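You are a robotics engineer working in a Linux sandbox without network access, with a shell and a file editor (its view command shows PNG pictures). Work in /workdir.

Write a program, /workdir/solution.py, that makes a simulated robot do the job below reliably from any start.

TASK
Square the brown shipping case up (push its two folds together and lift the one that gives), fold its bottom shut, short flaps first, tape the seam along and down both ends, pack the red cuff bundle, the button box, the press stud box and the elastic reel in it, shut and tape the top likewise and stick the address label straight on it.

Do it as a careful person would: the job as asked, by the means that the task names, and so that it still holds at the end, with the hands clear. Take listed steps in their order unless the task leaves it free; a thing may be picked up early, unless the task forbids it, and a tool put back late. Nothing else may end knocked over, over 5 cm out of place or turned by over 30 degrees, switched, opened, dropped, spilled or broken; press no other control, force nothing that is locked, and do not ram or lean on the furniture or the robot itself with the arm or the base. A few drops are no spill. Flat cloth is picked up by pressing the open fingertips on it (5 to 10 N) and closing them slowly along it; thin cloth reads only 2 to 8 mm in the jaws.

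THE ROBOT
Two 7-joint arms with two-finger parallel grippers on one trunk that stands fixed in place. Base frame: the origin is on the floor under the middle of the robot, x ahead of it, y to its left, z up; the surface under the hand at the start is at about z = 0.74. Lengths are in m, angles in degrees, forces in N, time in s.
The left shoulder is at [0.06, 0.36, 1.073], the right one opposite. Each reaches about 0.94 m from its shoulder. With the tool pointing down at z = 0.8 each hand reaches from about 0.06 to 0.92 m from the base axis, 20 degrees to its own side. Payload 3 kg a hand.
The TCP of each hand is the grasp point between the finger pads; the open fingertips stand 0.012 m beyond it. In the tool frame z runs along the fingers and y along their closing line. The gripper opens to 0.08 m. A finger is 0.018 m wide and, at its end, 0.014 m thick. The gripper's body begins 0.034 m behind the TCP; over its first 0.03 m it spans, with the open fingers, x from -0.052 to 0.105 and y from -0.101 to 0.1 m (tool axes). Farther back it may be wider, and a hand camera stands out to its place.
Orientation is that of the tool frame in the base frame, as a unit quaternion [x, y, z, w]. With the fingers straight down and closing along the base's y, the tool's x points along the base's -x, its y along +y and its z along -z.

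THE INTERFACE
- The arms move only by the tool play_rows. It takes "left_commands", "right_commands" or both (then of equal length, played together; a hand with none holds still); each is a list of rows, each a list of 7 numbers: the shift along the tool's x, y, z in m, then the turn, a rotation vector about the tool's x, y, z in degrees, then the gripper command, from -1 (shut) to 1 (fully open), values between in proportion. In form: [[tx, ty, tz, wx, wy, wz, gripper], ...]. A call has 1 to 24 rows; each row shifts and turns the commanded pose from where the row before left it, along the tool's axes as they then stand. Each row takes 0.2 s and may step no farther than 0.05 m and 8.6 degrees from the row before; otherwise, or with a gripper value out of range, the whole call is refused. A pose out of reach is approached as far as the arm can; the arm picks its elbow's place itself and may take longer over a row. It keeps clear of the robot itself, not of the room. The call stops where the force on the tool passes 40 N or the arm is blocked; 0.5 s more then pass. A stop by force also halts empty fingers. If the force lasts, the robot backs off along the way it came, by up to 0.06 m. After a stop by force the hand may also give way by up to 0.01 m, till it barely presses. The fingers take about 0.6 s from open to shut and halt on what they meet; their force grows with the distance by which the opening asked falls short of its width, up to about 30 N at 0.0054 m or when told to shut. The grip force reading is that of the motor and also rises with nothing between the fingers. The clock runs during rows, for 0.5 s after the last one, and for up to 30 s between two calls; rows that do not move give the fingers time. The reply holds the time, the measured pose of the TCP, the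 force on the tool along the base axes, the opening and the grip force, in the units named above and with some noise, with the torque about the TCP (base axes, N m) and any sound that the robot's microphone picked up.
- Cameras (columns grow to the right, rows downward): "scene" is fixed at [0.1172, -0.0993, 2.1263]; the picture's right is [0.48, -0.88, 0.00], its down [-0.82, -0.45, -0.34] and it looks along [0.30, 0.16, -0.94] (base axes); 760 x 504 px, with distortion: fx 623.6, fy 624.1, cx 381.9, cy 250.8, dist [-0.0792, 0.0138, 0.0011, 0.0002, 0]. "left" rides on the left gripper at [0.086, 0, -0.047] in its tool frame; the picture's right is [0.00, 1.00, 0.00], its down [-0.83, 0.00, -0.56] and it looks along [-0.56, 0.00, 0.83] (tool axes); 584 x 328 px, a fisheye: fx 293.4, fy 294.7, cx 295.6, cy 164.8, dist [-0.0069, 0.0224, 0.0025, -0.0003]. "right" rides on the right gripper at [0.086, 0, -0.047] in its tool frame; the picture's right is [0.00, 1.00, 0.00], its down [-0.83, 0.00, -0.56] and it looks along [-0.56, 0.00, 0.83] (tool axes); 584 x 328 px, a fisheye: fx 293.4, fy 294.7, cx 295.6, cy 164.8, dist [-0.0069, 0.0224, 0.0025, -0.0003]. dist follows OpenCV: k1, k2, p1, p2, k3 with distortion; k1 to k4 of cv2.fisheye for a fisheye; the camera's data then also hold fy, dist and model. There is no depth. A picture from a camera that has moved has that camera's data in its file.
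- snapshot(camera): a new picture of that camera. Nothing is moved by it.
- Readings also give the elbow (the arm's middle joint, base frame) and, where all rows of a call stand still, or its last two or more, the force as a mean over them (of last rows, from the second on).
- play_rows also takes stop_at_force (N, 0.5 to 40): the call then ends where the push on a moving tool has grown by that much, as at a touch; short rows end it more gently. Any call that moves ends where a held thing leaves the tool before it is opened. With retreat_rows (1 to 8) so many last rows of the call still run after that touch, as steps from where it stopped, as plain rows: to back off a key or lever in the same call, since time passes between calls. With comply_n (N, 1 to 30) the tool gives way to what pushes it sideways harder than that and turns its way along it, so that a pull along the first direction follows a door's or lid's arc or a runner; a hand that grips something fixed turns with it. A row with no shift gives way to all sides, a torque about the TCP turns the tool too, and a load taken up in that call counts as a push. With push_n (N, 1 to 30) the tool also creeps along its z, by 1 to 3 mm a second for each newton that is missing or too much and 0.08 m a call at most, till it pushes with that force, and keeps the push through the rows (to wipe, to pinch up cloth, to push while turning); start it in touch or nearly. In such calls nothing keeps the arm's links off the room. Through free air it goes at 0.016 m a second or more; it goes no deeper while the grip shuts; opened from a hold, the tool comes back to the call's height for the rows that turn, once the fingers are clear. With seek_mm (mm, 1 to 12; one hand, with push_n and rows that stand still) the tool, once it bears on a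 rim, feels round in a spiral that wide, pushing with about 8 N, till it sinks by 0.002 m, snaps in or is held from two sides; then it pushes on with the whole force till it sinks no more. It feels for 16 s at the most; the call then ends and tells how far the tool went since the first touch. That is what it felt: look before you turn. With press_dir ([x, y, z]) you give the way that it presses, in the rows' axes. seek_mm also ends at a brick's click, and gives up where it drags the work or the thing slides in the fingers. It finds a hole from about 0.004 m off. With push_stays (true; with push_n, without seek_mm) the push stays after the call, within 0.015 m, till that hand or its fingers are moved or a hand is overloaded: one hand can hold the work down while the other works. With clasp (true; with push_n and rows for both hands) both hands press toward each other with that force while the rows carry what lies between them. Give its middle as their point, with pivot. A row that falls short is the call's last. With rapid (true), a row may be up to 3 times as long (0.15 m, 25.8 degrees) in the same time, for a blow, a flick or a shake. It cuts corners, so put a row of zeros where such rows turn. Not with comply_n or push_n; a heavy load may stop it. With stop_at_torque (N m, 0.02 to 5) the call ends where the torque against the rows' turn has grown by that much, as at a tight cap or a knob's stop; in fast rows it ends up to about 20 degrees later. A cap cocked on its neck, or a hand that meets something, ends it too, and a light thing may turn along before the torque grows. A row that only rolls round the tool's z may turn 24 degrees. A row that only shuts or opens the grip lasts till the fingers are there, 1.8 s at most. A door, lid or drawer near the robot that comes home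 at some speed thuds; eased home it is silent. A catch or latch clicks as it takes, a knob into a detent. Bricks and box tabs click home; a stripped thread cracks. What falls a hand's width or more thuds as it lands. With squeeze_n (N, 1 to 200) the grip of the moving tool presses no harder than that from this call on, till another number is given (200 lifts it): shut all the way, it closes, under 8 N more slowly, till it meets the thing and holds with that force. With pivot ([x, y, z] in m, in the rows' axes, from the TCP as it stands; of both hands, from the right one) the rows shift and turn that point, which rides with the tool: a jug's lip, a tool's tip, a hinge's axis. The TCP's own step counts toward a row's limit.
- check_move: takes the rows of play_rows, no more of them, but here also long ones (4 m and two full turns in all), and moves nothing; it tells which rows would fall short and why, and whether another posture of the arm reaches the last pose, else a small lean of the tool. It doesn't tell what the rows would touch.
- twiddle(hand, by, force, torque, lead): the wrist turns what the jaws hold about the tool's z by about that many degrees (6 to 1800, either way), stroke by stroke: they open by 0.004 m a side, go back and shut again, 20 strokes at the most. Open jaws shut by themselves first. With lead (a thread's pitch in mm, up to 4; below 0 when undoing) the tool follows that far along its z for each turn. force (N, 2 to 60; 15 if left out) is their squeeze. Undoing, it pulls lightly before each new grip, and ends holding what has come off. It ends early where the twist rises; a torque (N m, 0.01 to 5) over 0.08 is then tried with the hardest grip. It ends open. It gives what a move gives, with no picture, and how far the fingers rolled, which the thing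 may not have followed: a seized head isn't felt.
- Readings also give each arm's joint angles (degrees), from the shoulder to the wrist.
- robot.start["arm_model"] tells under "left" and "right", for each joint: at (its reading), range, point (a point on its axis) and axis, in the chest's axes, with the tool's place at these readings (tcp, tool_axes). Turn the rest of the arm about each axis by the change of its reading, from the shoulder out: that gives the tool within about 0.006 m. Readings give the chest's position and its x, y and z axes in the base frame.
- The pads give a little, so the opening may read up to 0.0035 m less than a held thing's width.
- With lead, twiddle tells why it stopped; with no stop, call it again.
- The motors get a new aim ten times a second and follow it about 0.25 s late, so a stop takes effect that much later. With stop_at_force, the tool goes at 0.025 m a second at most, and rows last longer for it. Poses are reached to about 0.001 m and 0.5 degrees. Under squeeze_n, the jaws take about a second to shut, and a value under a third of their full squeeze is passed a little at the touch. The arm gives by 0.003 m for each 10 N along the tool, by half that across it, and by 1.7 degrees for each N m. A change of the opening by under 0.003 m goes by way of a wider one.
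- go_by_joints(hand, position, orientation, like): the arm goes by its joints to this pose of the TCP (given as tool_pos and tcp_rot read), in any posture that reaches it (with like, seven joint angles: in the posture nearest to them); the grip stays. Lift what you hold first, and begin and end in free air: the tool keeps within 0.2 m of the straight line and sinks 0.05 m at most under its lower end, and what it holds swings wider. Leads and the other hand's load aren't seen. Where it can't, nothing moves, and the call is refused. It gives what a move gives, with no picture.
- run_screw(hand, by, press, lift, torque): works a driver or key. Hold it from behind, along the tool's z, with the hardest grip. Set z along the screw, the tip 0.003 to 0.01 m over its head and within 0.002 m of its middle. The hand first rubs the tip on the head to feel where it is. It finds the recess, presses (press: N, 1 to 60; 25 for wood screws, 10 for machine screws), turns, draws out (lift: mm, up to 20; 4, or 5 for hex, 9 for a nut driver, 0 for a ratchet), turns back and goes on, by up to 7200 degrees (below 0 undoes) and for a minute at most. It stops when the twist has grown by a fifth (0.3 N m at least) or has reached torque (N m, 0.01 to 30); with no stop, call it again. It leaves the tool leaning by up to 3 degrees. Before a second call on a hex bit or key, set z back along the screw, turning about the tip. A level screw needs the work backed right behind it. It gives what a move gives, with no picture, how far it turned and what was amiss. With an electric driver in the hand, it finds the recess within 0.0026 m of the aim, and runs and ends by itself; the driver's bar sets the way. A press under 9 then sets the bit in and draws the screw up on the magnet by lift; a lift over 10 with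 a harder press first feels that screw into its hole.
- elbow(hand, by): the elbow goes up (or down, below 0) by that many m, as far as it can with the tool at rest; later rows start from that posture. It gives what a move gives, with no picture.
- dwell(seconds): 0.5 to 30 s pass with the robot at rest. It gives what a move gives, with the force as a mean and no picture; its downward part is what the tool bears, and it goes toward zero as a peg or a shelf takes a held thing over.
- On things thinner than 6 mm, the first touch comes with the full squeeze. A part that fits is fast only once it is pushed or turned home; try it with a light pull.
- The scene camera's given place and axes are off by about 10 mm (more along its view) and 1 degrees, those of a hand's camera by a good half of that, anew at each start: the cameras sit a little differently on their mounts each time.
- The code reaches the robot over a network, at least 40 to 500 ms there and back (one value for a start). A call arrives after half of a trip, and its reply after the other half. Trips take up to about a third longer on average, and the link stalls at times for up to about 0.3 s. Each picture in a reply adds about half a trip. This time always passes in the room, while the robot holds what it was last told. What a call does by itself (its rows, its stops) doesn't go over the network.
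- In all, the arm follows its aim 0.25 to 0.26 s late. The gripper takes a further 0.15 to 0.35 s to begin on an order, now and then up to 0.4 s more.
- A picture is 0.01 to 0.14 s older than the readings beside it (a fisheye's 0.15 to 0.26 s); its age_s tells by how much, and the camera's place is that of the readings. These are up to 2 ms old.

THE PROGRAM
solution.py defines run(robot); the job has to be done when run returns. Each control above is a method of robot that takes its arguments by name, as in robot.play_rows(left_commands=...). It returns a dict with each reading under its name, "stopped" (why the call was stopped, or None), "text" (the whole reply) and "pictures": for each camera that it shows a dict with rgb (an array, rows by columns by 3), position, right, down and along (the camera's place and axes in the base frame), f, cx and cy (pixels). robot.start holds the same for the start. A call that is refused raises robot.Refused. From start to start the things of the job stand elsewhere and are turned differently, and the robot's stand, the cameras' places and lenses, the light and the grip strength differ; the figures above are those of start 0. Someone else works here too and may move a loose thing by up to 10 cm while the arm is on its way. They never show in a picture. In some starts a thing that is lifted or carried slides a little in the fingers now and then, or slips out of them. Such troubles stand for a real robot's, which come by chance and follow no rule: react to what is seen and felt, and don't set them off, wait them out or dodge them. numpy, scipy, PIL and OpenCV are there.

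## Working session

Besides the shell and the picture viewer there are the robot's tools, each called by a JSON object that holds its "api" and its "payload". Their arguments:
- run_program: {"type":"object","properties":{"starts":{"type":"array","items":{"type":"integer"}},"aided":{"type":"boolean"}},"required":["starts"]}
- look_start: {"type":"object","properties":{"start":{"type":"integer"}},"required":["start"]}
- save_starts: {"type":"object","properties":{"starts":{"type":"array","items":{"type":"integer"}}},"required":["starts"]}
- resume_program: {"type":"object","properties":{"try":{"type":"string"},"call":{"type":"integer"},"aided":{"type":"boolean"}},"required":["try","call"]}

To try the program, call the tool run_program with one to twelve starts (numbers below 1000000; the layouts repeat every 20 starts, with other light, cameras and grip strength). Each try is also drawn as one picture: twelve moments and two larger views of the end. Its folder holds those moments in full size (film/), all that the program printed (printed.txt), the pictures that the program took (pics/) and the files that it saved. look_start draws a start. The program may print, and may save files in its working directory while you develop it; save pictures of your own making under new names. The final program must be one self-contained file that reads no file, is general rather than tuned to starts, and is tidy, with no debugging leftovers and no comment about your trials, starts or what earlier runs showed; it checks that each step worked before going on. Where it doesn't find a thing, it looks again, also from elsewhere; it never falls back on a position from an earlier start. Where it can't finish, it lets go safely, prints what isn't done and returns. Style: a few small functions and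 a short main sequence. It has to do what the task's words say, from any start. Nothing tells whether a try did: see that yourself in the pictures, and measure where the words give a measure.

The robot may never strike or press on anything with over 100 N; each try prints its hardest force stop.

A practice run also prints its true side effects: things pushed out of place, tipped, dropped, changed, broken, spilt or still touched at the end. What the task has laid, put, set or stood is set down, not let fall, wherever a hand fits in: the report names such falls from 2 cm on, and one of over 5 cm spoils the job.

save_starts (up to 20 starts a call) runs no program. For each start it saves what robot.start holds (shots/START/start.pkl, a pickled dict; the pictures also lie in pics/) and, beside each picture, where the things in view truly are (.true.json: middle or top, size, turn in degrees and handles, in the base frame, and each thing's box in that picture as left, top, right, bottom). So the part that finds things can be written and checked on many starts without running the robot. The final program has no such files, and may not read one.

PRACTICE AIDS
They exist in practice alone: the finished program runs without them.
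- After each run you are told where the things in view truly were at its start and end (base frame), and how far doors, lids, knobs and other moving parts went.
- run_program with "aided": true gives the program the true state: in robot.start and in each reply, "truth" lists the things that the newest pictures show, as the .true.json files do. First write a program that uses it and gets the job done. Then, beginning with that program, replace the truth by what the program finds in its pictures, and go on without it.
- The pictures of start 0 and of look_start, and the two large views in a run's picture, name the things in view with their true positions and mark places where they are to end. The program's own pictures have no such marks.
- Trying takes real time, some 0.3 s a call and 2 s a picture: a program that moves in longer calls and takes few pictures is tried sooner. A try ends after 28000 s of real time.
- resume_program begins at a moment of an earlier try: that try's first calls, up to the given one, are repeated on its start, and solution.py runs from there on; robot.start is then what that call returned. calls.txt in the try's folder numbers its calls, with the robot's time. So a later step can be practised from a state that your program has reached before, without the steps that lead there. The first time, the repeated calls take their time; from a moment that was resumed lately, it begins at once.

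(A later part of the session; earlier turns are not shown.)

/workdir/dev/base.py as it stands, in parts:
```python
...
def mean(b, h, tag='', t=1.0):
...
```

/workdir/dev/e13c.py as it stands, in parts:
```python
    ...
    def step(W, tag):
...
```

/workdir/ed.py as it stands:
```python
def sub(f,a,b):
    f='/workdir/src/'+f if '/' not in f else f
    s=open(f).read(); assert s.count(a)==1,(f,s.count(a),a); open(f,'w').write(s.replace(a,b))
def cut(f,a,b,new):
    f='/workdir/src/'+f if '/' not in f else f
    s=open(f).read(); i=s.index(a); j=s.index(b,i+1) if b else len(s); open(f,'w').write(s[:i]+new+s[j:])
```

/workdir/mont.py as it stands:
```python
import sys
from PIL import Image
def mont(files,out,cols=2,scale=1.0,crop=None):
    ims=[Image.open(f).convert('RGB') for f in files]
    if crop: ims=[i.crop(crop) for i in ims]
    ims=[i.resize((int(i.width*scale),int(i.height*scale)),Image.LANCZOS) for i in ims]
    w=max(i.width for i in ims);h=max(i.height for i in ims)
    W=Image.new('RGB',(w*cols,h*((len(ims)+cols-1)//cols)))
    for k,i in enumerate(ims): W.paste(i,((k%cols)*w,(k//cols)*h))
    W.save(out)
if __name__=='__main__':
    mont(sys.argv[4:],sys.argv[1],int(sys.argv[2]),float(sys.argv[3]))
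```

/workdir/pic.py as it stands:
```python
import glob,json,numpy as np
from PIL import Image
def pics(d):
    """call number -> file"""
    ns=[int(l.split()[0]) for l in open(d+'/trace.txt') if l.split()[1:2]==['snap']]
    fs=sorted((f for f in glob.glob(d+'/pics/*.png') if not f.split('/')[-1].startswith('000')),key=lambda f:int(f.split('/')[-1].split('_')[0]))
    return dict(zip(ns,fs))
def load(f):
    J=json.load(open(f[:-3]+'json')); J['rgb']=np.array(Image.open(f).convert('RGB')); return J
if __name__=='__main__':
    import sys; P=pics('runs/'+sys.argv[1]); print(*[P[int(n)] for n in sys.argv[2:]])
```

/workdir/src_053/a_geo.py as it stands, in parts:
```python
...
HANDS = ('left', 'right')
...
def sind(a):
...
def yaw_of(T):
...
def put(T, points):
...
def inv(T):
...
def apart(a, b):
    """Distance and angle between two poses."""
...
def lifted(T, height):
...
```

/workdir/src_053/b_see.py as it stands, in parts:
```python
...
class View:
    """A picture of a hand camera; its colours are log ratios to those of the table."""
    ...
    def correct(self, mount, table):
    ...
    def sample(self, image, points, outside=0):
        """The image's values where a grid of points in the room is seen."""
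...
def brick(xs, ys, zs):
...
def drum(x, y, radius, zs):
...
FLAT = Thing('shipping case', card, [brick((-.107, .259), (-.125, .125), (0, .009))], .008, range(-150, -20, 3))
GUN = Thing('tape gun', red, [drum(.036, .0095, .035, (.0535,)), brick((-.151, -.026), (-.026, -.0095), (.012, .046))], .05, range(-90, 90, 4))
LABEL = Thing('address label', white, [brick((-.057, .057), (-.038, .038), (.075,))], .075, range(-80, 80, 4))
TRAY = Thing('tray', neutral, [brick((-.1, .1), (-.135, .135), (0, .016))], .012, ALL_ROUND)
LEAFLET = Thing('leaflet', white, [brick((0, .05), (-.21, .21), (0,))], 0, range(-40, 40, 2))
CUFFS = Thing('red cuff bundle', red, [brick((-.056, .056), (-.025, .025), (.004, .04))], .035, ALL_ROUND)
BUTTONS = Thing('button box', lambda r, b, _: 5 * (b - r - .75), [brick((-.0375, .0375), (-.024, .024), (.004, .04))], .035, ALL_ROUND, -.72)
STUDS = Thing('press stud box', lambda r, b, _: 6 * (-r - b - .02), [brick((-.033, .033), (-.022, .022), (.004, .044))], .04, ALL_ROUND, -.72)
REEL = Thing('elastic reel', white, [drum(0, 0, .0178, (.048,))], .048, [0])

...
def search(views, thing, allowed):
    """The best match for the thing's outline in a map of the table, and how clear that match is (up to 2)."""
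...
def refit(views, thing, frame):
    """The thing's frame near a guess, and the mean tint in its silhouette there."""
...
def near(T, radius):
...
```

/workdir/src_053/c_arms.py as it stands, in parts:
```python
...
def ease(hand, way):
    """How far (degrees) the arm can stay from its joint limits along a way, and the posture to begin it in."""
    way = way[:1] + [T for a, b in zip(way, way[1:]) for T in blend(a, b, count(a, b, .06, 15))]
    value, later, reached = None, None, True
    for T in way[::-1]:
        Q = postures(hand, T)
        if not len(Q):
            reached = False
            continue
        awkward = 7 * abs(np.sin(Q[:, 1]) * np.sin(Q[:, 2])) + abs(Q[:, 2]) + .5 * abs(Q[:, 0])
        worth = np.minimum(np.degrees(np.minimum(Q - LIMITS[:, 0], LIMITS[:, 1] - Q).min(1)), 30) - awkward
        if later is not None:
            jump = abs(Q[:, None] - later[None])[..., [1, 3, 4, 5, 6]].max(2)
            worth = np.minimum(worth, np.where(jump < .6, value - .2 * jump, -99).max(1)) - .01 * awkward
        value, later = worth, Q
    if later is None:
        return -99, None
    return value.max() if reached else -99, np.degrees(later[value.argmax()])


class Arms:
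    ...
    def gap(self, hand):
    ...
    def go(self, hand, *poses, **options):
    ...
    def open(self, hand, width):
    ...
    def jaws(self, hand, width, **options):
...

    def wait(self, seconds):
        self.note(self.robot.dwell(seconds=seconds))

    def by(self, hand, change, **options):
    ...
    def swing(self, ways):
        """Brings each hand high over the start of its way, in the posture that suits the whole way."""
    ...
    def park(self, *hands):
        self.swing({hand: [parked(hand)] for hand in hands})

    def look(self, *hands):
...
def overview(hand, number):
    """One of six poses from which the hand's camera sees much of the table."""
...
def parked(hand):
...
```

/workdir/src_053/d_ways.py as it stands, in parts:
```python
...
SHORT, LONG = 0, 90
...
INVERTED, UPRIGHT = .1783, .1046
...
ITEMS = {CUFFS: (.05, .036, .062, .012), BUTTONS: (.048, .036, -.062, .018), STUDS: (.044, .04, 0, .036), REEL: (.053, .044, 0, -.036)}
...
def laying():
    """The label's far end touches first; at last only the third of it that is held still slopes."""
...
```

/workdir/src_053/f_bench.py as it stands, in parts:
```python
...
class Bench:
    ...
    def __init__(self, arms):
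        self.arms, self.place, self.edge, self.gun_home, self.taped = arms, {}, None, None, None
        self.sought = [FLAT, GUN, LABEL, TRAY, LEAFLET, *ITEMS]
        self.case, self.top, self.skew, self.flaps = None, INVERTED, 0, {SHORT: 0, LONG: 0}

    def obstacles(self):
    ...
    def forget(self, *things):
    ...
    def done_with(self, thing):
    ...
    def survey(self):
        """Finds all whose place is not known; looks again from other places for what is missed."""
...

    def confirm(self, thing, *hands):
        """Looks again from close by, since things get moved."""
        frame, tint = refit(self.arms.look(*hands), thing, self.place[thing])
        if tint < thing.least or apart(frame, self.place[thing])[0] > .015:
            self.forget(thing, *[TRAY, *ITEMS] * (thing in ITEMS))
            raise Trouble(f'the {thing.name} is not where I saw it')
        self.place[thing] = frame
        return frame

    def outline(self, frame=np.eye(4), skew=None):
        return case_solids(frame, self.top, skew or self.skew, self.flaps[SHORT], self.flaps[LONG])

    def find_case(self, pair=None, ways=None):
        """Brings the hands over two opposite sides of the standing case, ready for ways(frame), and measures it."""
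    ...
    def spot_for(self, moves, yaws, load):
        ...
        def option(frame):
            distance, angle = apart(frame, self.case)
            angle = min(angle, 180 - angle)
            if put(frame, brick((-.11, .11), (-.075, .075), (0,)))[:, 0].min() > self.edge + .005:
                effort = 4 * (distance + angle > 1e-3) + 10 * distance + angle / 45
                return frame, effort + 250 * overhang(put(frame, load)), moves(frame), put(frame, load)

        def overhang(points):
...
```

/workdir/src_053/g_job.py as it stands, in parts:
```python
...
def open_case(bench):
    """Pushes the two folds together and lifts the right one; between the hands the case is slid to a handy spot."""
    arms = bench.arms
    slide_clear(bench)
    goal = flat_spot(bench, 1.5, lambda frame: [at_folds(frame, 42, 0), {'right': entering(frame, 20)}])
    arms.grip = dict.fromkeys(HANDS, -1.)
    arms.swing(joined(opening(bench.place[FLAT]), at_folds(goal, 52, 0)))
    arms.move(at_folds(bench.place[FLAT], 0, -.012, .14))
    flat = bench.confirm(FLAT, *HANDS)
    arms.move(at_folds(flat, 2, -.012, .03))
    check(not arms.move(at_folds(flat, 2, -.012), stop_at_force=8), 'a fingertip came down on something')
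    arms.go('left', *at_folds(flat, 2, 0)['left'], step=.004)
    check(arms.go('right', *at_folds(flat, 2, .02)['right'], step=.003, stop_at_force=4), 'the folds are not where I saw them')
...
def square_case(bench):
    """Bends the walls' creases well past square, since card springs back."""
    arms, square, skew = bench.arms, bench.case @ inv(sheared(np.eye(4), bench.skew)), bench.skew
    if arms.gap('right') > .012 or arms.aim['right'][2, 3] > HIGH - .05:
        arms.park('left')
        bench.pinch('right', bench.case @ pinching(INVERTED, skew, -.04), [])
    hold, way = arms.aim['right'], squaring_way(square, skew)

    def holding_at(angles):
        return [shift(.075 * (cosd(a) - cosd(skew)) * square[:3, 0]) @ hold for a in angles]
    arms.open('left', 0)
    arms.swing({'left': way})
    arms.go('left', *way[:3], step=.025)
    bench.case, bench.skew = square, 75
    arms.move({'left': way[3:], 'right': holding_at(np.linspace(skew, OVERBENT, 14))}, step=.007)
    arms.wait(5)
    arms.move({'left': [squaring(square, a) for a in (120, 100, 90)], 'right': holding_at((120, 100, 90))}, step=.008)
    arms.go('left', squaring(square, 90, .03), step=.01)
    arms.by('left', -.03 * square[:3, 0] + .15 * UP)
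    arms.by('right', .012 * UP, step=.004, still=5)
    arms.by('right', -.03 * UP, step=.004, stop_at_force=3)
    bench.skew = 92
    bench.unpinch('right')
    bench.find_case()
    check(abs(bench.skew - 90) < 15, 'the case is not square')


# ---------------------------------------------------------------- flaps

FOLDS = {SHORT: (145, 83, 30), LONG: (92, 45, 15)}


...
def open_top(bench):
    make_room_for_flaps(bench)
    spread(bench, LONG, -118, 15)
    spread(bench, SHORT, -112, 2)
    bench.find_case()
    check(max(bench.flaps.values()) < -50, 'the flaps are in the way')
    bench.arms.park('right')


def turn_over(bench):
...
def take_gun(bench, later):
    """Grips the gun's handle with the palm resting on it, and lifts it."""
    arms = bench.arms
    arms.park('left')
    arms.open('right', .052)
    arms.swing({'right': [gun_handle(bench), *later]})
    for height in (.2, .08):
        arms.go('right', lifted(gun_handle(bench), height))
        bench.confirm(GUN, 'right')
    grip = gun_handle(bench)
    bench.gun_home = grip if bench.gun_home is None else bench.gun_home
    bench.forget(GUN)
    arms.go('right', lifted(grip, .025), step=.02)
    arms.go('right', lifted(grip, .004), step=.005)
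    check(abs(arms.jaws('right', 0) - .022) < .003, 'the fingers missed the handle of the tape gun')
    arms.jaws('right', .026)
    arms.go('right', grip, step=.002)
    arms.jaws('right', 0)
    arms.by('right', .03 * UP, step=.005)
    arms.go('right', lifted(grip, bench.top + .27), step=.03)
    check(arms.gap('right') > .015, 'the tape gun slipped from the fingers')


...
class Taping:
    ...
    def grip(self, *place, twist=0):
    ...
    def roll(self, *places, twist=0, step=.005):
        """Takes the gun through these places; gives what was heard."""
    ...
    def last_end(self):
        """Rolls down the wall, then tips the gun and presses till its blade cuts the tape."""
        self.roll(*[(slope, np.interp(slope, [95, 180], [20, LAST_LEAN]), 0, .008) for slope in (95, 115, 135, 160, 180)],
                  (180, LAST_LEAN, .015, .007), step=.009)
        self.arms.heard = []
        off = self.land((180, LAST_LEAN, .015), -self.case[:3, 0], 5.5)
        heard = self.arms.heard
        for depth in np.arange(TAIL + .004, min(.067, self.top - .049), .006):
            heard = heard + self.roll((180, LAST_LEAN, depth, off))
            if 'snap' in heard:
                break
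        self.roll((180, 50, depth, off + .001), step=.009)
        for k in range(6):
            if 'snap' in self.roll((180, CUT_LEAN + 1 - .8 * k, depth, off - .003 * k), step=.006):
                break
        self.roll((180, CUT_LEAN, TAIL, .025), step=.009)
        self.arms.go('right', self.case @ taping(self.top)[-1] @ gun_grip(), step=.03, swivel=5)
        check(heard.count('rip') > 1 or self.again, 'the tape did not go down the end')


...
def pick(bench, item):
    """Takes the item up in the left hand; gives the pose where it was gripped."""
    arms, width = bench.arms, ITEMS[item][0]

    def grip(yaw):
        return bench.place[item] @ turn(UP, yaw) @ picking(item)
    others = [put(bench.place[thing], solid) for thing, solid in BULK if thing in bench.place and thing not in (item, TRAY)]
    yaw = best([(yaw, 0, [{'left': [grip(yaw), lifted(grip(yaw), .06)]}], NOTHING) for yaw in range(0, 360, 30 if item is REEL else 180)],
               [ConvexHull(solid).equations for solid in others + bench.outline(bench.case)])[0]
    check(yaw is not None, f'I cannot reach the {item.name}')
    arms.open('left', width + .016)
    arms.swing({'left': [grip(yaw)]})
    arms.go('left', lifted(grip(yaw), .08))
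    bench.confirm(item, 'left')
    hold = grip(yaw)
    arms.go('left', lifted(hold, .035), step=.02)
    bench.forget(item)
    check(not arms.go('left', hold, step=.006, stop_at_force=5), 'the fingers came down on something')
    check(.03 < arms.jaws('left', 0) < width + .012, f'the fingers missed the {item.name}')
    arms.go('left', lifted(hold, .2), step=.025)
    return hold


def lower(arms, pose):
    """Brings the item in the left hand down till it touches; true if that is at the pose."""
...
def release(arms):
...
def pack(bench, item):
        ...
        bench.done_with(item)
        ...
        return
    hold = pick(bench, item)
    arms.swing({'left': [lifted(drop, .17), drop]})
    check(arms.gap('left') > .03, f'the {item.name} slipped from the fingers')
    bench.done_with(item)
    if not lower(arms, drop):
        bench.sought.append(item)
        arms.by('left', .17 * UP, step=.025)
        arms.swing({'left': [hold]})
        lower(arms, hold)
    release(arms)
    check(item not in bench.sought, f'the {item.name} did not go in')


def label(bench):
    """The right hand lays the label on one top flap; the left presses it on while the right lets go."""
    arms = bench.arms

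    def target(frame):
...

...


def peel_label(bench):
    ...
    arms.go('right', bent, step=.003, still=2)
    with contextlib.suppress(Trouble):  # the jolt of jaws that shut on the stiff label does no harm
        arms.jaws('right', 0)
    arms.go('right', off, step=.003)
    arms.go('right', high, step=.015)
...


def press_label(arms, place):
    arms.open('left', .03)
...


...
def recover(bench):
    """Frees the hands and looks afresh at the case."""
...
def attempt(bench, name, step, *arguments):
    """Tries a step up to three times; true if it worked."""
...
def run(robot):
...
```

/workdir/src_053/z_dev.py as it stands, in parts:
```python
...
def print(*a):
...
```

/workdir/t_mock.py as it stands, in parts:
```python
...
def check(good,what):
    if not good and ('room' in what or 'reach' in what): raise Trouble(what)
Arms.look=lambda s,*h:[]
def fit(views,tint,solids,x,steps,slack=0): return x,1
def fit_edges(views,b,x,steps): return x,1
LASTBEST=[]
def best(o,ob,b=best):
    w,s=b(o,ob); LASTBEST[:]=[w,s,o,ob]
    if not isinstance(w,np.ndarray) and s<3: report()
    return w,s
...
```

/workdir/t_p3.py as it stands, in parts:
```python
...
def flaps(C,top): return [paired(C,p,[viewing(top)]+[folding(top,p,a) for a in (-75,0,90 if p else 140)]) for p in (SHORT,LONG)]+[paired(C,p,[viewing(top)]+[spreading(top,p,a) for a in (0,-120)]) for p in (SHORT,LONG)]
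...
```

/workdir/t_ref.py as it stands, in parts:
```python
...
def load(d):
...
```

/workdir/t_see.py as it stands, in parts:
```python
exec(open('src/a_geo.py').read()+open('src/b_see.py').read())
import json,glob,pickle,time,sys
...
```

View /tmp/m.png

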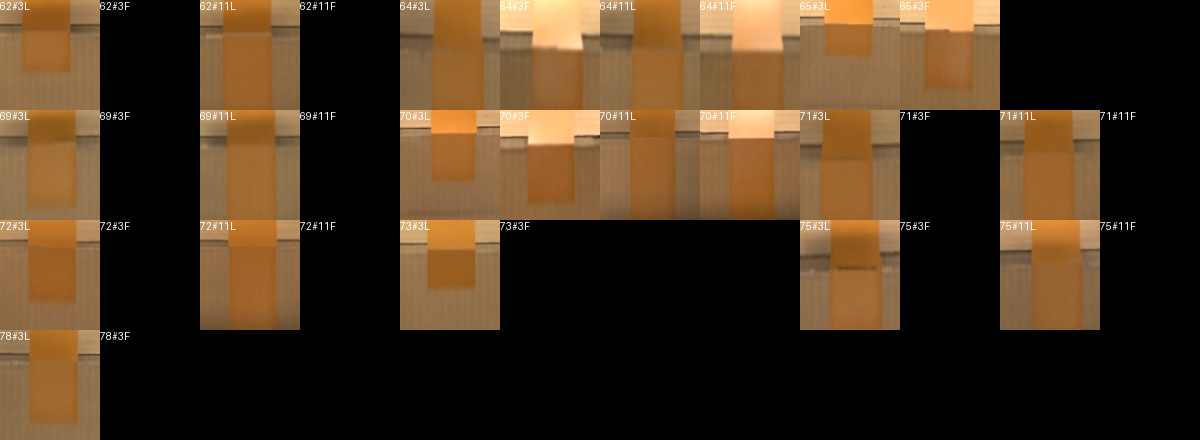

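```bash
cd /workdir && grep -h "roll \[180. *[34][0-9]\.[0-9]* .*snap" runs/053_start*/log.txt | awk '{print $3}' | sort | uniq -c
cat > /tmp/e.py <<'E'
from ed import *
sub('c_arms.py',"""        return -99, None
    return value.max()""","""        return -99, None
    value = value - 30 * np.maximum(abs(later[:, 4]) - 1.6, 0)  # the robot finds no path into a flipped wrist
    return value.max()""")
sub('c_arms.py',"self.swing({hand: [parked(hand)] for hand in hands})","self.swing({hand: [parked(hand)] for hand in hands if not np.allclose(self.aim[hand], parked(hand), atol=.01)})")
sub('c_arms.py',"""    def wait(self, seconds):""","""    def shut(self, hand):
        \"\"\"Shuts the jaws on something stiff, where a short jolt does no harm.\"\"\"
        try:
            return self.jaws(hand, 0)
        except Trouble:
            return self.jaws(hand, 0)

    def wait(self, seconds):""")
sub('g_job.py',"""    check(abs(arms.jaws('right', 0) - .022) < .003,""","""    check(abs(arms.shut('right') - .022) < .003,""")
sub('g_job.py',"""    arms.go('right', grip, step=.002)
    arms.jaws('right', 0)""","""    arms.go('right', grip, step=.002)
    arms.shut('right')""")
sub('g_job.py',"""    with contextlib.suppress(Trouble):  # the jolt of jaws that shut on the stiff label does no harm
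        arms.jaws('right', 0)
""","""    arms.shut('right')
""")
sub('g_job.py',"for k in range(6):\n            if 'snap' in self.roll((180, CUT","for k in range(4):\n            if 'snap' in self.roll((180, CUT")
# packing
sub('g_job.py',"""    arms.open('left', width + .016)
""","""    arms.park('right')
    arms.open('left', width + .016)
""")
sub('g_job.py',"""    check(max(bench.flaps.values()) < -50, 'the flaps are in the way')
    bench.arms.park('right')
""","""    check(max(bench.flaps.values()) < -50, 'the flaps are in the way')
""")
cut('g_job.py',"    hold = pick(bench, item)\n","def label(bench)",'''    hold = pick(bench, item)
    try:
        arms.swing({'left': [lifted(drop, .17), drop]})
        check(arms.gap('left') > .03, f'the {item.name} slipped from the fingers')
        bench.done_with(item)
        check(lower(arms, drop), f'the {item.name} did not go in')
    except Trouble:
        if arms.gap('left') > .03:
            bench.sought = list(dict.fromkeys([*bench.sought, item]))
            arms.swing({'left': [hold]})
            lower(arms, hold)
            release(arms)
        raise
    release(arms)


''')
# label rehearsal
sub('g_job.py',"""        bench.find_case()
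        peel_label(bench)
    if arms.grip['right'] == -1:
        over, *lay = (target(bench.case) @ T for T in laying())
        arms.swing({'right': [over, *lay]})
        arms.go('right', over, step=.025)
        arms.go('right', *lay, step=.006, swivel=3)
""","""        bench.find_case()
        arms.park('left')
        lay_label(arms, lifted(target(bench.case), .02), .03)  # with an empty hand, to be sure of its reach
        peel_label(bench)
    if arms.grip['right'] == -1:
        lay_label(arms, target(bench.case), .006)
""")
sub('g_job.py',"""def press_label(arms, place):""","""def lay_label(arms, place, step):
    over, *lay = (place @ T for T in laying())
    arms.swing({'right': [over, *lay]})
    arms.go('right', over, step=.025)
    arms.go('right', *lay, step=step, swivel=500 * min(step, .015))


def press_label(arms, place):""")
sub('g_job.py',"""    arms = bench.arms
    arms.park('left')
    arms.open('right', .038)""","""    arms = bench.arms
    arms.open('right', .038)""")
# look round + shunning
sub('f_bench.py',"""        self.case, self.top, self.skew, self.flaps = None, INVERTED, 0, {SHORT: 0, LONG: 0}
""","""        self.case, self.top, self.skew, self.flaps, self.shunned = None, INVERTED, 0, {SHORT: 0, LONG: 0}, []
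""")
cut('f_bench.py',"    def confirm(self, thing","    def outline(",'''    def still_there(self, thing, views):
        """Things get moved; one that is no longer in its place is forgotten."""
        frame, tint = refit(views, thing, self.place[thing])
        if tint > thing.least and apart(frame, self.place[thing])[0] < .015:
            return frame
        self.forget(thing, *[TRAY, *ITEMS] * (thing is TRAY or thing in ITEMS))

    def confirm(self, thing, *hands):
        """Looks again from close by."""
        frame = self.still_there(thing, self.arms.look(*hands))
        check(frame is not None, f'the {thing.name} is not where I saw it')
        self.place[thing] = frame
        return frame

    def look_round(self):
        """Makes sure of what stands on either side of the case."""
        self.arms.park(*HANDS)
        for thing, view in zip((TRAY, GUN), self.arms.look(*HANDS)):
            self.still_there(thing, [view])
        self.survey()

''')
sub('f_bench.py',"""            if put(frame, brick((-.11, .11), (-.075, .075), (0,)))[:, 0].min() > self.edge + .005:
                effort = 4 * (distance + angle > 1e-3) + 10 * distance + angle / 45
""","""            if put(frame, brick((-.11, .11), (-.075, .075), (0,)))[:, 0].min() > self.edge + .005:
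                effort = 4 * (distance + angle > 1e-3) + 10 * distance + angle / 45
                effort += 30 * any(np.abs(inv(frame) @ other)[:2, 1::2].dot((.12, 1)).max() < .03 for other in self.shunned)
""")
E
python - <<'E'
s=open('/tmp/e.py').read()
s=s.replace('''                effort += 30 * any(np.abs(inv(frame) @ other)[:2, 1::2].dot((.12, 1)).max() < .03 for other in self.shunned)
''','''                effort += 30 * any(unlike(frame, other) < .03 for other in self.shunned)
''')
s+='''
sub('f_bench.py',"class Bench:",\'\'\'def unlike(one, other):
    """How far two places of the case are apart; half a turn makes no difference."""
    return apart(one, other)[0] + .11 * abs(sind(yaw_of(one) - yaw_of(other)))


class Bench:\'\'\')
sub('f_bench.py',"if apart(goal, self.case)[0] + abs(sind(yaw_of(goal) - yaw_of(self.case))) > 1e-4:","if unlike(goal, self.case) > 1e-4:")
sub('f_bench.py',"        middle = (self.place[TRAY][1, 3]","        self.look_round()\\n        middle = (self.place[TRAY][1, 3]")
cut('g_job.py',"def attempt(","def run(",\'\'\'def attempt(bench, name, step, *arguments):
    """Tries a step up to five times, elsewhere on the table if an arm fell short; true if it worked."""
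    bench.shunned = []
    for again in range(5):
        try:
            if again:
                recover(bench)
            bench.survey()
            step(bench, *arguments)
            return True
        except Exception as trouble:
            print(f'Trying to {name}: {trouble}')
            if isinstance(trouble, OutOfReach) and FLAT not in bench.sought:
                bench.shunned.append(bench.case)
    return False


\'\'\')
'''
open('/tmp/e.py','w').write(s)
E
PYTHONPATH=. python /tmp/e.py && sed -i 's/^Arms.look=lambda s,\*h:\[\]/Arms.look=lambda s,*h:[0]*len(h)/' t_mock.py && grep -n "refit\|LABEL.least" t_mock.py src/g_job.py
```

```text
      3 41.4
     11 42.2
      4 43.
src/g_job.py:42:        bench.place[FLAT] = refit(arms.look('right'), FLAT, goal)[0]
src/g_job.py:495:    check(refit(arms.look('right'), LABEL, feeder)[1] < LABEL.least, 'the address label stayed on its feeder')
```

```bash
cd /workdir && python - <<'E'
from ed import *
sub('f_bench.py',"""        self.arms.park(*HANDS)
        for thing, view in zip((TRAY, GUN)""","""        self.arms.swing({hand: [overview(hand, 0)] for hand in HANDS})
        for thing, view in zip((TRAY, GUN)""")
sub('/workdir/t_mock.py',"def fit_edges(views,b,x,steps): return x,1\n","def fit_edges(views,b,x,steps): return x,1\nLABEL.least=2\nBench.still_there=lambda s,t,v:s.place[t]\nBench.confirm=lambda s,t,*h:s.place.setdefault(t,None)\n")
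E
cat > t_still.py <<'E'
import sys,re,glob,pickle,pic
src=''.join(open(f).read() for f in sorted(glob.glob('/workdir/src/*.py')) if 'z_dev' not in f); exec(src)
for d in sorted(glob.glob('runs/053_start*')):
    f=open(d+'/states.pkl','rb'); pickle.load(f); S=pickle.load(f); P=pic.pics(d); o=[]
    ns=[int(l.split()[0]) for l in open(d+'/trace.txt') if l.split()[1:2]==['snap'] and 'survey' in l]
    for k in range(0,len(ns),6):
      for n,h,t in ((ns[k],'left',TRAY),(ns[k+1],'right',GUN)):
        v=View(pic.load(P[n]),h,.08).correct(S['arms']['mounts'][h],S['arms']['tables'][h]); F=S['place'][t.name]
        fr,tint=refit([v],t,F); o.append(f'{n}{h[0]} {tint:.2f} {apart(fr,F)[0]*1000:.0f}/{apart(fr,F)[1]:.0f}')
    print(d[-2:],*o,sep=' | ')
E
python t_still.py; ./mock
```

```text
80 | 6l 0.85 0/0 | 7r 0.97 0/0
81 | 6l 0.86 1/0 | 7r 0.96 0/0
82 | 6l 0.86 1/0 | 7r 0.99 0/0 | 350l 0.86 1/0 | 351r 0.99 6/2
84 | 6l 0.86 1/0 | 7r 0.95 0/0
85 | 6l 0.89 0/0 | 7r 0.96 0/0 | 316l 0.91 30/10 | 317r 0.96 3/0 | 357l 0.91 30/10 | 358r 0.97 3/0
87 | 6l 0.90 1/0 | 7r 0.93 0/0 | 180l 0.90 1/0 | 181r 0.92 26/5
90 | 6l 0.93 1/0 | 7r 0.94 0/0
91 | 6l 0.90 0/0 | 7r 0.97 0/0 | 168l 0.90 9/2 | 169r 0.96 0/1 | 212l 0.89 9/2 | 213r 0.97 1/0
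92 | 6l 0.83 1/0 | 7r 0.97 0/0
93 | 6l 0.88 1/0 | 7r 0.95 1/0
97 | 6l 0.89 0/0 | 7r 0.98 0/0 | 309l 0.91 28/9 | 310r 0.99 1/0
98 | 6l 0.86 1/0 | 7r 0.92 0/0 | 192l 0.85 1/0 | 193r 0.92 29/0 | 429l 0.95 1/0 | 430r 0.92 4/0 | 456l 0.95 1/0 | 457r 0.92 4/0
0 | rais (0.47,-0.01,-86)9 (0.47,-0.01,-86)16 (0.55,-0.03,-105)13 (0.55,-0.03,-105)16 | fold (0.59,0.00,60)11 | tape (0.61,0.06,-180)8 | turn (0.55,-0.08,0)10 | open (0.55,-0.04,-30)8 | pack <h0/abel:3> | pack <h0/ gun:5> | tape (0.61,0.06,-180)10 | labe (0.59,0.04,15)11 t 1152 calls 449
1 | rais (0.49,-0.02,-90)9 (0.49,-0.02,-90)16 (0.59,-0.06,-105)13 (0.59,-0.06,-105)16 | fold (0.56,-0.00,60)11 | tape (0.62,0.06,-180)7 | turn (0.52,-0.08,15)10 | open (0.55,-0.08,56)5 | pack <h0/abel:3> | pack <h0/ gun:5> | tape (0.62,0.06,-180)9 | labe (0.60,0.04,15)11 t 1155 calls 449
2 | rais (0.43,0.09,-90)7 (0.43,0.09,-90)16 (0.55,0.13,-105)9 (0.51,0.08,-105)11 | fold (0.55,0.08,30)11 | tape (0.63,0.04,-180)6 | turn (0.55,0.00,-15)11 | open (0.50,0.04,26)5 | pack <h0/abel:2 h0/ gun:8> | pack <h0/ gun:5> | tape (0.61,0.04,-180)9 | labe (0.55,0.00,15)11 t 1158 calls 449
3 | rais (0.51,-0.03,-90)8 (0.51,-0.03,-90)16 (0.63,-0.05,-90)14 (0.63,-0.05,-90)16 | fold (0.60,-0.04,-45)11 | tape (0.62,0.04,-180)7 | turn (0.56,0.00,15)11 | open (0.52,-0.04,-15)10 | pack <h0/abel:3> | pack <h0/ gun:5> | tape (0.60,0.04,-180)8 | labe (0.60,0.04,15)12 t 1155 calls 449
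4 | rais (0.56,-0.03,-106)10 (0.54,-0.03,-105)10 (0.51,-0.06,-105)7 | fold (0.55,-0.06,-30)10 | tape (0.64,-0.06,165)1 <ease0r:6 h0/body:6 h1/body:6> NEAR r body -1 roll:1437 | turn (0.55,-0.10,-30)10 | open (0.52,-0.06,-15)6 | pack <h0/abel:3 h0/ gun:8> | pack <h0/ gun:5> | tape (0.63,-0.00,173)8 | labe (0.55,-0.06,15)10 t 1139 calls 442
5 | rais (0.44,-0.06,-94)-2 <h0/ gun:5 h0/ gun:6> (0.44,-0.06,-94)3 (0.54,-0.04,-90)6 (0.59,-0.05,-90)4 | fold (0.51,-0.06,-15)10 | tape (0.59,-0.02,169)-23 <load/flet:0 ease0r:1 h0/body:1> [r1 take_gun] NEAR r body -6 roll:1437 | turn (0.55,-0.06,-15)11 | open (0.52,-0.12,60)-0 <ease2r:6 elbow1:7> | pack <h0/abel:3> | pack <h0/ gun:5> | tape (0.59,-0.07,-165)-15 <h0/ gun:2 h1/ gun:2 ease0r:3> [r2 take_gun] NEAR r body -2 roll:1437 | labe (0.55,-0.06,15)12 t 1155 calls 450
6 | rais (0.44,0.08,-90)9 (0.44,0.08,-90)16 (0.54,0.04,-90)14 (0.54,0.04,-90)16 | fold (0.55,-0.01,60)11 | tape (0.61,0.07,-180)8 | turn (0.63,0.07,-15)11 | open (0.55,0.03,-60)8 | pack <h0/abel:3> | pack <h0/ gun:5> | tape (0.61,0.05,-180)10 | labe (0.59,0.07,15)11 t 1155 calls 449
7 | rais (0.50,-0.23,-105)6 (0.50,-0.23,-105)16 (0.62,-0.18,-105)4 (0.62,-0.21,-105)5 | fold (0.60,-0.17,-30)10 | tape (0.67,-0.17,173)-23 <load/flet:0 ease0r:1 ease1r:2> [r1 take_gun] NEAR r body -5 roll:1437 | turn (0.56,-0.29,-15)10 | open (0.52,-0.22,-34)2 <h2/abel:7 ease0r:8 h3/abel:8> | pack <h0/abel:3> | tape (0.66,-0.20,176)-18 <load/flet:2 h0/body:2 h1/body:2> [r3 take_gun] NEAR r body -4 roll:1437 | labe (0.56,-0.25,135)6 t 1160 calls 449
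8 | rais (0.54,0.14,-64)9 (0.54,0.14,-64)16 (0.54,0.14,-64)16 (0.53,0.07,-90)11 | fold (0.57,-0.01,-60)10 | tape (0.61,0.07,-180)8 | turn (0.61,0.07,15)12 | open (0.57,0.07,30)11 | pack <h0/abel:3 h0/ gun:8> | pack <h0/ gun:4> | tape (0.61,0.07,-180)11 | labe (0.61,0.07,15)12 t 1146 calls 449
9 | rais (0.59,0.19,-105)9 (0.59,0.19,-105)16 (0.59,0.17,-105)14 (0.51,0.10,-105)11 | fold (0.59,0.06,45)10 | tape (0.61,0.08,-180)10 | turn (0.59,0.10,-15)11 | open (0.51,0.06,22)8 | pack <h0/abel:3 h0/ gun:8> | pack <h0/ gun:4> | tape (0.63,0.06,-180)7 | labe (0.59,0.06,15)11 t 1149 calls 449
10 | rais (0.41,-0.03,-67)10 (0.41,-0.03,-67)16 (0.54,-0.04,-113)9 (0.54,-0.04,-113)11 | fold (0.54,-0.09,-30)7 | tape (0.59,0.04,176)-7 <load/flet:4 load/tray:5 h0/body:7> NEAR r body 4 roll:1437 | turn (0.54,-0.05,-15)11 | open (0.49,-0.07,-26)3 | pack <h0/abel:3> | pack <h0/ gun:5> | tape (0.59,0.04,173)-0 <load/tray:6 load/flet:7 h0/body:7> NEAR r body 4 roll:1437 | labe (0.54,-0.01,15)11 t 1158 calls 450
11 | rais (0.54,-0.08,-111)6 (0.54,-0.08,-111)12 (0.62,-0.08,-105)14 (0.62,-0.08,-105)16 | fold (0.59,-0.12,-45)10 | tape (0.65,-0.06,165)2 | turn (0.65,-0.06,-15)16 | open (0.51,-0.08,-15)8 | pack <h0/abel:3> | pack <h0/ gun:4> | tape (0.63,-0.04,165)7 | labe (0.55,-0.04,15)11 t 1134 calls 440
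12 | rais (0.52,0.09,-75)7 (0.52,0.09,-75)16 (0.52,0.09,-75)16 (0.52,0.10,-90)12 | fold (0.56,0.10,30)10 | tape (0.60,0.06,-180)8 | turn (0.60,0.06,0)16 | open (0.60,0.10,45)11 | pack <h0/abel:4> | tape (0.60,0.10,-180)11 | labe (0.60,0.10,15)12 t 1131 calls 440
13 | rais (0.57,-0.02,-105)1 <> (0.57,-0.02,-105)10 (0.57,-0.04,-105)14 (0.61,-0.06,-105)12 | fold (0.61,-0.02,45)11 | tape (0.61,0.06,-180)7 | turn (0.61,-0.10,-15)8 | open (0.61,-0.06,-45)7 | pack <h0/abel:3> | tape (0.69,-0.02,165)8 | labe (0.61,0.02,15)10 t 1156 calls 450
14 | rais (0.48,0.10,-57)6 (0.48,0.10,-57)13 (0.50,0.08,-75)14 (0.51,0.05,-90)11 | fold (0.59,0.01,60)10 | tape (0.61,0.07,-180)8 | turn (0.63,0.09,-15)11 | open (0.55,0.05,-60)7 | pack <h0/abel:3 h0/ gun:8> | pack <h0/ gun:5> | tape (0.63,0.05,-180)10 | labe (0.63,0.09,15)11 t 1151 calls 449
15 | rais (0.52,0.04,-101)16 (0.54,0.04,-101)14 (0.54,0.04,-101)16 | fold (0.56,0.06,30)11 | tape (0.60,0.06,-180)8 | turn (0.60,0.06,0)15 | open (0.52,0.06,15)11 | pack <h0/abel:3 h0/ gun:8> | pack <h0/ gun:5> | tape (0.60,0.06,-180)9 | labe (0.60,0.06,15)12 t 1117 calls 433
16 | rais (0.52,0.17,-93)9 (0.54,0.11,-93)14 (0.52,0.09,-90)12 | fold (0.56,0.01,-60)10 | tape (0.60,0.09,-180)8 | turn (0.56,0.05,0)11 | open (0.56,0.05,45)8 | pack <h0/abel:4> | pack <h0/ gun:5> | tape (0.60,0.05,-180)9 | labe (0.56,0.05,15)11 t 1136 calls 442
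17 | rais (0.39,0.06,-88)-0 <h0/ gun:6 h0/tray:7> (0.39,0.06,-88)6 (0.51,0.06,-88)7 (0.55,0.03,-97)5 NEAR l tray 1 work:1172 | fold (0.50,-0.06,-15)9 | tape (0.58,0.08,-172)2 | turn (0.54,0.06,-15)11 | open (0.54,-0.01,56)3 | pack <h0/abel:3> | pack <h0/ gun:5> | tape (0.58,0.08,-172)2 | labe (0.54,0.06,15)11 t 1156 calls 450
18 | rais (0.51,-0.11,-90)9 (0.51,-0.11,-90)16 (0.59,-0.11,-105)7 (0.60,-0.16,-105)7 | fold (0.60,-0.12,-45)10 | tape (0.68,-0.06,165)5 | turn (0.60,-0.24,-15)10 | open (0.52,-0.10,-15)4 | pack <h0/abel:2> | pack <h0/ gun:5 h0/ box:5> | tape (0.68,-0.08,176)7 | labe (0.56,-0.08,15)10 t 1156 calls 449
19 | rais (0.66,-0.02,-90)10 (0.66,-0.02,-90)16 (0.66,-0.02,-90)16 (0.62,-0.02,-90)12 | fold (0.62,-0.02,45)11 | tape (0.62,0.06,-180)8 | turn (0.62,0.02,30)11 | open (0.62,-0.02,45)11 | pack <h0/abel:3 h0/ gun:8> | pack <h0/ gun:5> | tape (0.62,0.06,-180)10 | labe (0.62,0.06,15)12 t 1149 calls 449
```

```bash
cd /workdir && grep "refit elastic\|refit button\|refit press\|refit red" runs/053_start*/log.txt | sed 's/runs.053_start//; s/.log.txt://' | awk '{printf "%s %s %s | ", $1,$3,$(NF-4)=="tint"?$(NF-3):$(NF-4)} END{print ""}' | cut -c1-1500; grep -n "refit elastic" runs/053_start98/log.txt; python mont.py /tmp/m.png 3 .7 $(python pic.py 053_start98 411 442 469)
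```

```text
80 red 0.64 | 80 button [ | 80 press -0.02 | 80 elastic 0.85 | 81 red [ | 81 button [ | 81 press -0.11 | 81 elastic 0.89 | 82 red 0.61 | 82 button [ | 82 button [ | 82 press [ | 82 elastic [ | 84 red 0.59 | 84 button -0.24 | 84 press 0.07 | 84 elastic 0.96 | 85 red [ | 85 red [ | 87 red [ | 87 button -0.24 | 87 press -0.09 | 87 elastic 0.95 | 90 red [ | 90 button -0.28 | 90 press 0.02 | 90 elastic 0.81 | 91 red [ | 91 button [ | 91 press [ | 91 elastic 0.98 | 92 red 0.63 | 92 button [ | 92 press 0.18 | 92 elastic 0.73 | 93 red 0.60 | 93 button -0.29 | 93 press 0.09 | 93 elastic 0.82 | 97 red [ | 97 red 0.59 | 98 red [ | 98 button [ | 98 press 0.09 | 98 elastic 0.81 | 98 elastic -0.92 | 98 elastic [ | 
133:  refit elastic reel tint 0.81 [0. 0. 3.]
140:  refit elastic reel tint -0.92 [0.0006 0.0001 4.25  ]
147:  refit elastic reel tint 0.30 [ 0.0004 -0.0002  1.75  ]
```

View /tmp/m.png

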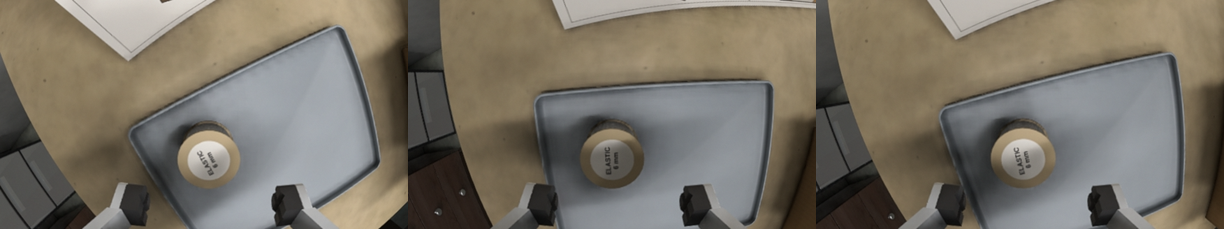

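```bash
cd /workdir && cat > t_reel.py <<'E'
import sys,re,glob,pickle,pic
src=''.join(open(f).read() for f in sorted(glob.glob('/workdir/src/*.py')) if 'z_dev' not in f); exec(src)
T={'white':white,'w.4':lambda r,b,l:np.minimum(4*(l+.4),14*(b-.14)),'w.7':lambda r,b,l:np.minimum(4*(l+.7),14*(b-.14)),
   'nb':lambda r,b,l:np.minimum(4*(l+.7),np.minimum(14*(b-.12),14*(.34-b)))}
N={t.name:t for t in (FLAT,GUN,LABEL,TRAY,LEAFLET,*ITEMS)}
for d in sorted(glob.glob('runs/05[03]_start*'))[int(sys.argv[1])::2]:
    f=open(d+'/states.pkl','rb'); pickle.load(f)
    try: S=pickle.load(f)
    except EOFError: continue
    P=pic.pics(d); o=[]; L=[l for l in open(d+'/trace.txt') if l.split()[1:3]==['snap','left']]
    V=lambda n:View(pic.load(P[n]),'left',.07).correct(S['arms']['mounts']['left'],S['arms']['tables']['left'])
    views=[V(int(l.split()[0])) for l in L if 'survey' in l][:3]; place={N[n]:F for n,F in S['place'].items()}; F=place[REEL]
    base=lambda g:near(place[TRAY],.26)(g)&~np.any([near(place[t],r)(g) for t,r in ((GUN,.17),(LABEL,.1),(CUFFS,.04),(BUTTONS,.04),(STUDS,.04))],0)
    tr=open(d+'/trace.txt').read().split('\n'); cs=[int(tr[i-1].split()[0]) for i,l in enumerate(tr) if 'refit elastic' in l and 'snap' in tr[i-1]]
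    for k,t in T.items():
        REEL.tint=t; a=search(views,REEL,lambda g:base(g)&near(F,.02)(g))[0]; b=search(views,REEL,lambda g:base(g)&~near(F,.02)(g))[0]
        o.append(f'{k} {a:.2f}/{b:.2f} '+' '.join(f'{refit([V(n)],REEL,F)[1]:.1f}' for n in cs))
    c=views[0].sample(views[0].colour,put(F,[[[0,.012,.048],[0,-.012,.048]]])).mean((0,1)); t=views[0].sample(views[0].colour,put(place[TRAY],[[[0,0,.004]]]))[0,0]
    print(d[-2:],*o,np.round(c,2),np.round(t,2),sep=' | ')
E
(python t_reel.py 0 > /tmp/a.txt & python t_reel.py 1 > /tmp/b.txt; wait); sort /tmp/a.txt /tmp/b.txt
```

```text
60 | white 0.99/0.47  | w.4 0.75/0.68  | w.7 0.67/0.68  | nb 0.75/0.73  | [-0.09  0.19  0.45] | [-0.13  0.26 -0.11]
62 | white 1.04/0.50 0.5 | w.4 0.76/0.55 0.9 | w.7 0.67/0.63 1.0 | nb 0.71/0.73 1.0 | [-0.09  0.19  0.25] | [ 0.02  0.28 -0.32]
64 | white 1.09/0.51 0.9 | w.4 0.88/0.66 1.0 | w.7 0.82/0.64 1.0 | nb 0.80/0.66 1.0 | [-0.09  0.2   0.51] | [-0.14  0.28 -0.01]
65 | white 1.06/0.52 1.0 1.0 | w.4 0.78/0.65 1.0 1.0 | w.7 0.69/0.69 1.0 1.0 | nb 0.74/0.65 1.0 1.0 | [-0.08  0.19  0.31] | [-0.15  0.28  0.06]
67 | white 1.21/0.56  | w.4 1.05/0.74  | w.7 1.01/0.77  | nb 0.89/0.78  | [-0.14  0.25  0.33] | [-0.13  0.27 -0.06]
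69 | white 1.11/0.50 0.9 | w.4 0.89/0.63 1.0 | w.7 0.82/0.74 1.0 | nb 0.80/0.72 1.0 | [-0.09  0.2   0.31] | [-0.09  0.27 -0.19]
70 | white 1.01/0.66 0.9 | w.4 0.85/0.79 1.0 | w.7 0.80/0.77 1.0 | nb 0.78/0.73 1.0 | [-0.1   0.21  0.46] | [-0.13  0.27 -0.  ]
71 | white 1.02/0.51 0.9 | w.4 0.80/0.74 1.0 | w.7 0.76/0.73 1.0 | nb 0.70/0.70 1.0 | [-0.16  0.27  0.53] | [-0.14  0.28  0.1 ]
72 | white 0.97/0.39 0.4 | w.4 0.71/0.64 0.9 | w.7 0.63/0.74 0.9 | nb 0.75/0.79 1.0 | [-0.15  0.19  0.44] | [-0.13  0.25 -0.05]
73 | white 1.00/0.73 0.7 | w.4 0.80/0.73 1.0 | w.7 0.77/0.78 1.0 | nb 0.65/0.80 1.0 | [-0.16  0.26  0.54] | [-0.14  0.28  0.12]
75 | white 0.85/0.38 0.8 | w.4 0.61/0.56 1.0 | w.7 0.51/0.72 1.0 | nb 0.64/0.77 1.0 | [-0.08  0.18  0.24] | [ 0.46  0.32 -0.61]
78 | white 1.07/0.52  | w.4 0.87/0.75  | w.7 0.83/0.74  | nb 0.76/0.70  | [-0.08  0.25  0.45] | [-0.11  0.28  0.07]
80 | white 1.04/0.46 0.8 | w.4 0.79/0.64 1.0 | w.7 0.69/0.66 1.0 | nb 0.77/0.71 1.0 | [-0.09  0.19  0.47] | [-0.14  0.27 -0.09]
81 | white 1.11/0.51 0.9 | w.4 0.87/0.67 1.0 | w.7 0.81/0.67 1.0 | nb 0.80/0.64 1.0 | [-0.11  0.22  0.53] | [-0.15  0.28  0.02]
82 | white 1.03/0.49 1.0 | w.4 0.81/0.59 1.0 | w.7 0.71/0.69 1.0 | nb 0.75/0.73 1.0 | [-0.08  0.19  0.21] | [-0.01  0.27 -0.36]
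84 | white 1.06/0.51 1.0 | w.4 0.86/0.65 1.0 | w.7 0.79/0.65 1.0 | nb 0.74/0.67 1.0 | [-0.1   0.21  0.53] | [-0.14  0.27  0.05]
85 | white 1.11/0.58  | w.4 0.87/0.65  | w.7 0.77/0.70  | nb 0.79/0.65  | [-0.09  0.21  0.39] | [-0.16  0.28  0.08]
87 | white 1.00/0.52 1.0 | w.4 0.86/0.74 1.0 | w.7 0.79/0.76 1.0 | nb 0.75/0.74 1.0 | [-0.09  0.21  0.44] | [-0.14  0.27  0.01]
90 | white 1.09/0.59 0.8 | w.4 0.93/0.76 1.0 | w.7 0.88/0.78 1.0 | nb 0.81/0.76 1.0 | [-0.11  0.22  0.39] | [-0.12  0.27  0.  ]
91 | white 1.10/0.52 1.0 | w.4 0.92/0.75 1.0 | w.7 0.86/0.73 1.0 | nb 0.81/0.68 1.0 | [-0.14  0.27  0.57] | [-0.14  0.27  0.16]
92 | white 0.97/0.34 0.7 | w.4 0.65/0.56 1.0 | w.7 0.51/0.73 1.0 | nb 0.65/0.80 1.0 | [-0.08  0.18  0.34] | [-0.14  0.24 -0.14]
93 | white 0.95/0.73 0.8 | w.4 0.74/0.77 1.0 | w.7 0.70/0.81 1.0 | nb 0.68/0.80 1.0 | [-0.11  0.21  0.51] | [-0.14  0.27  0.04]
97 | white 1.07/0.46  | w.4 0.77/0.77  | w.7 0.65/0.78  | nb 0.65/0.73  | [-0.08  0.2   0.33] | [-0.14  0.27 -0.06]
98 | white 0.93/0.49 0.8 -0.9 0.3 | w.4 0.71/0.73 1.0 -0.3 0.9 | w.7 0.64/0.75 1.0 0.6 1.0 | nb 0.66/0.71 1.0 0.8 1.0 | [-0.11  0.21  0.56] | [-0.12  0.27  0.1 ]
```

```bash
cd /workdir && python - <<'E'
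from ed import *
sub('b_see.py',"[drum(0, 0, .0178, (.048,))], .048, [0])","[drum(0, 0, .0178, (.048,))], .048, [0], -.99)")
E
./mock '(7,17)' | cut -c1-200; ./mk
```

```text
7 | rais (0.50,-0.23,-105)6 (0.50,-0.23,-105)16 (0.62,-0.18,-105)4 (0.62,-0.21,-105)5 | fold (0.60,-0.17,-30)10 | tape (0.67,-0.17,173)-23 <load/flet:0 ease0r:1 ease1r:2> [r1 take_gun] NEAR r body -5 
17 | rais (0.39,0.06,-88)-0 <h0/ gun:6 h0/tray:7> (0.39,0.06,-88)6 (0.51,0.06,-88)7 (0.55,0.03,-97)5 NEAR l tray 1 work:1172 | fold (0.50,-0.06,-15)9 | tape (0.58,0.08,-172)2 | turn (0.54,0.06,-15)11 
1794 lines
```

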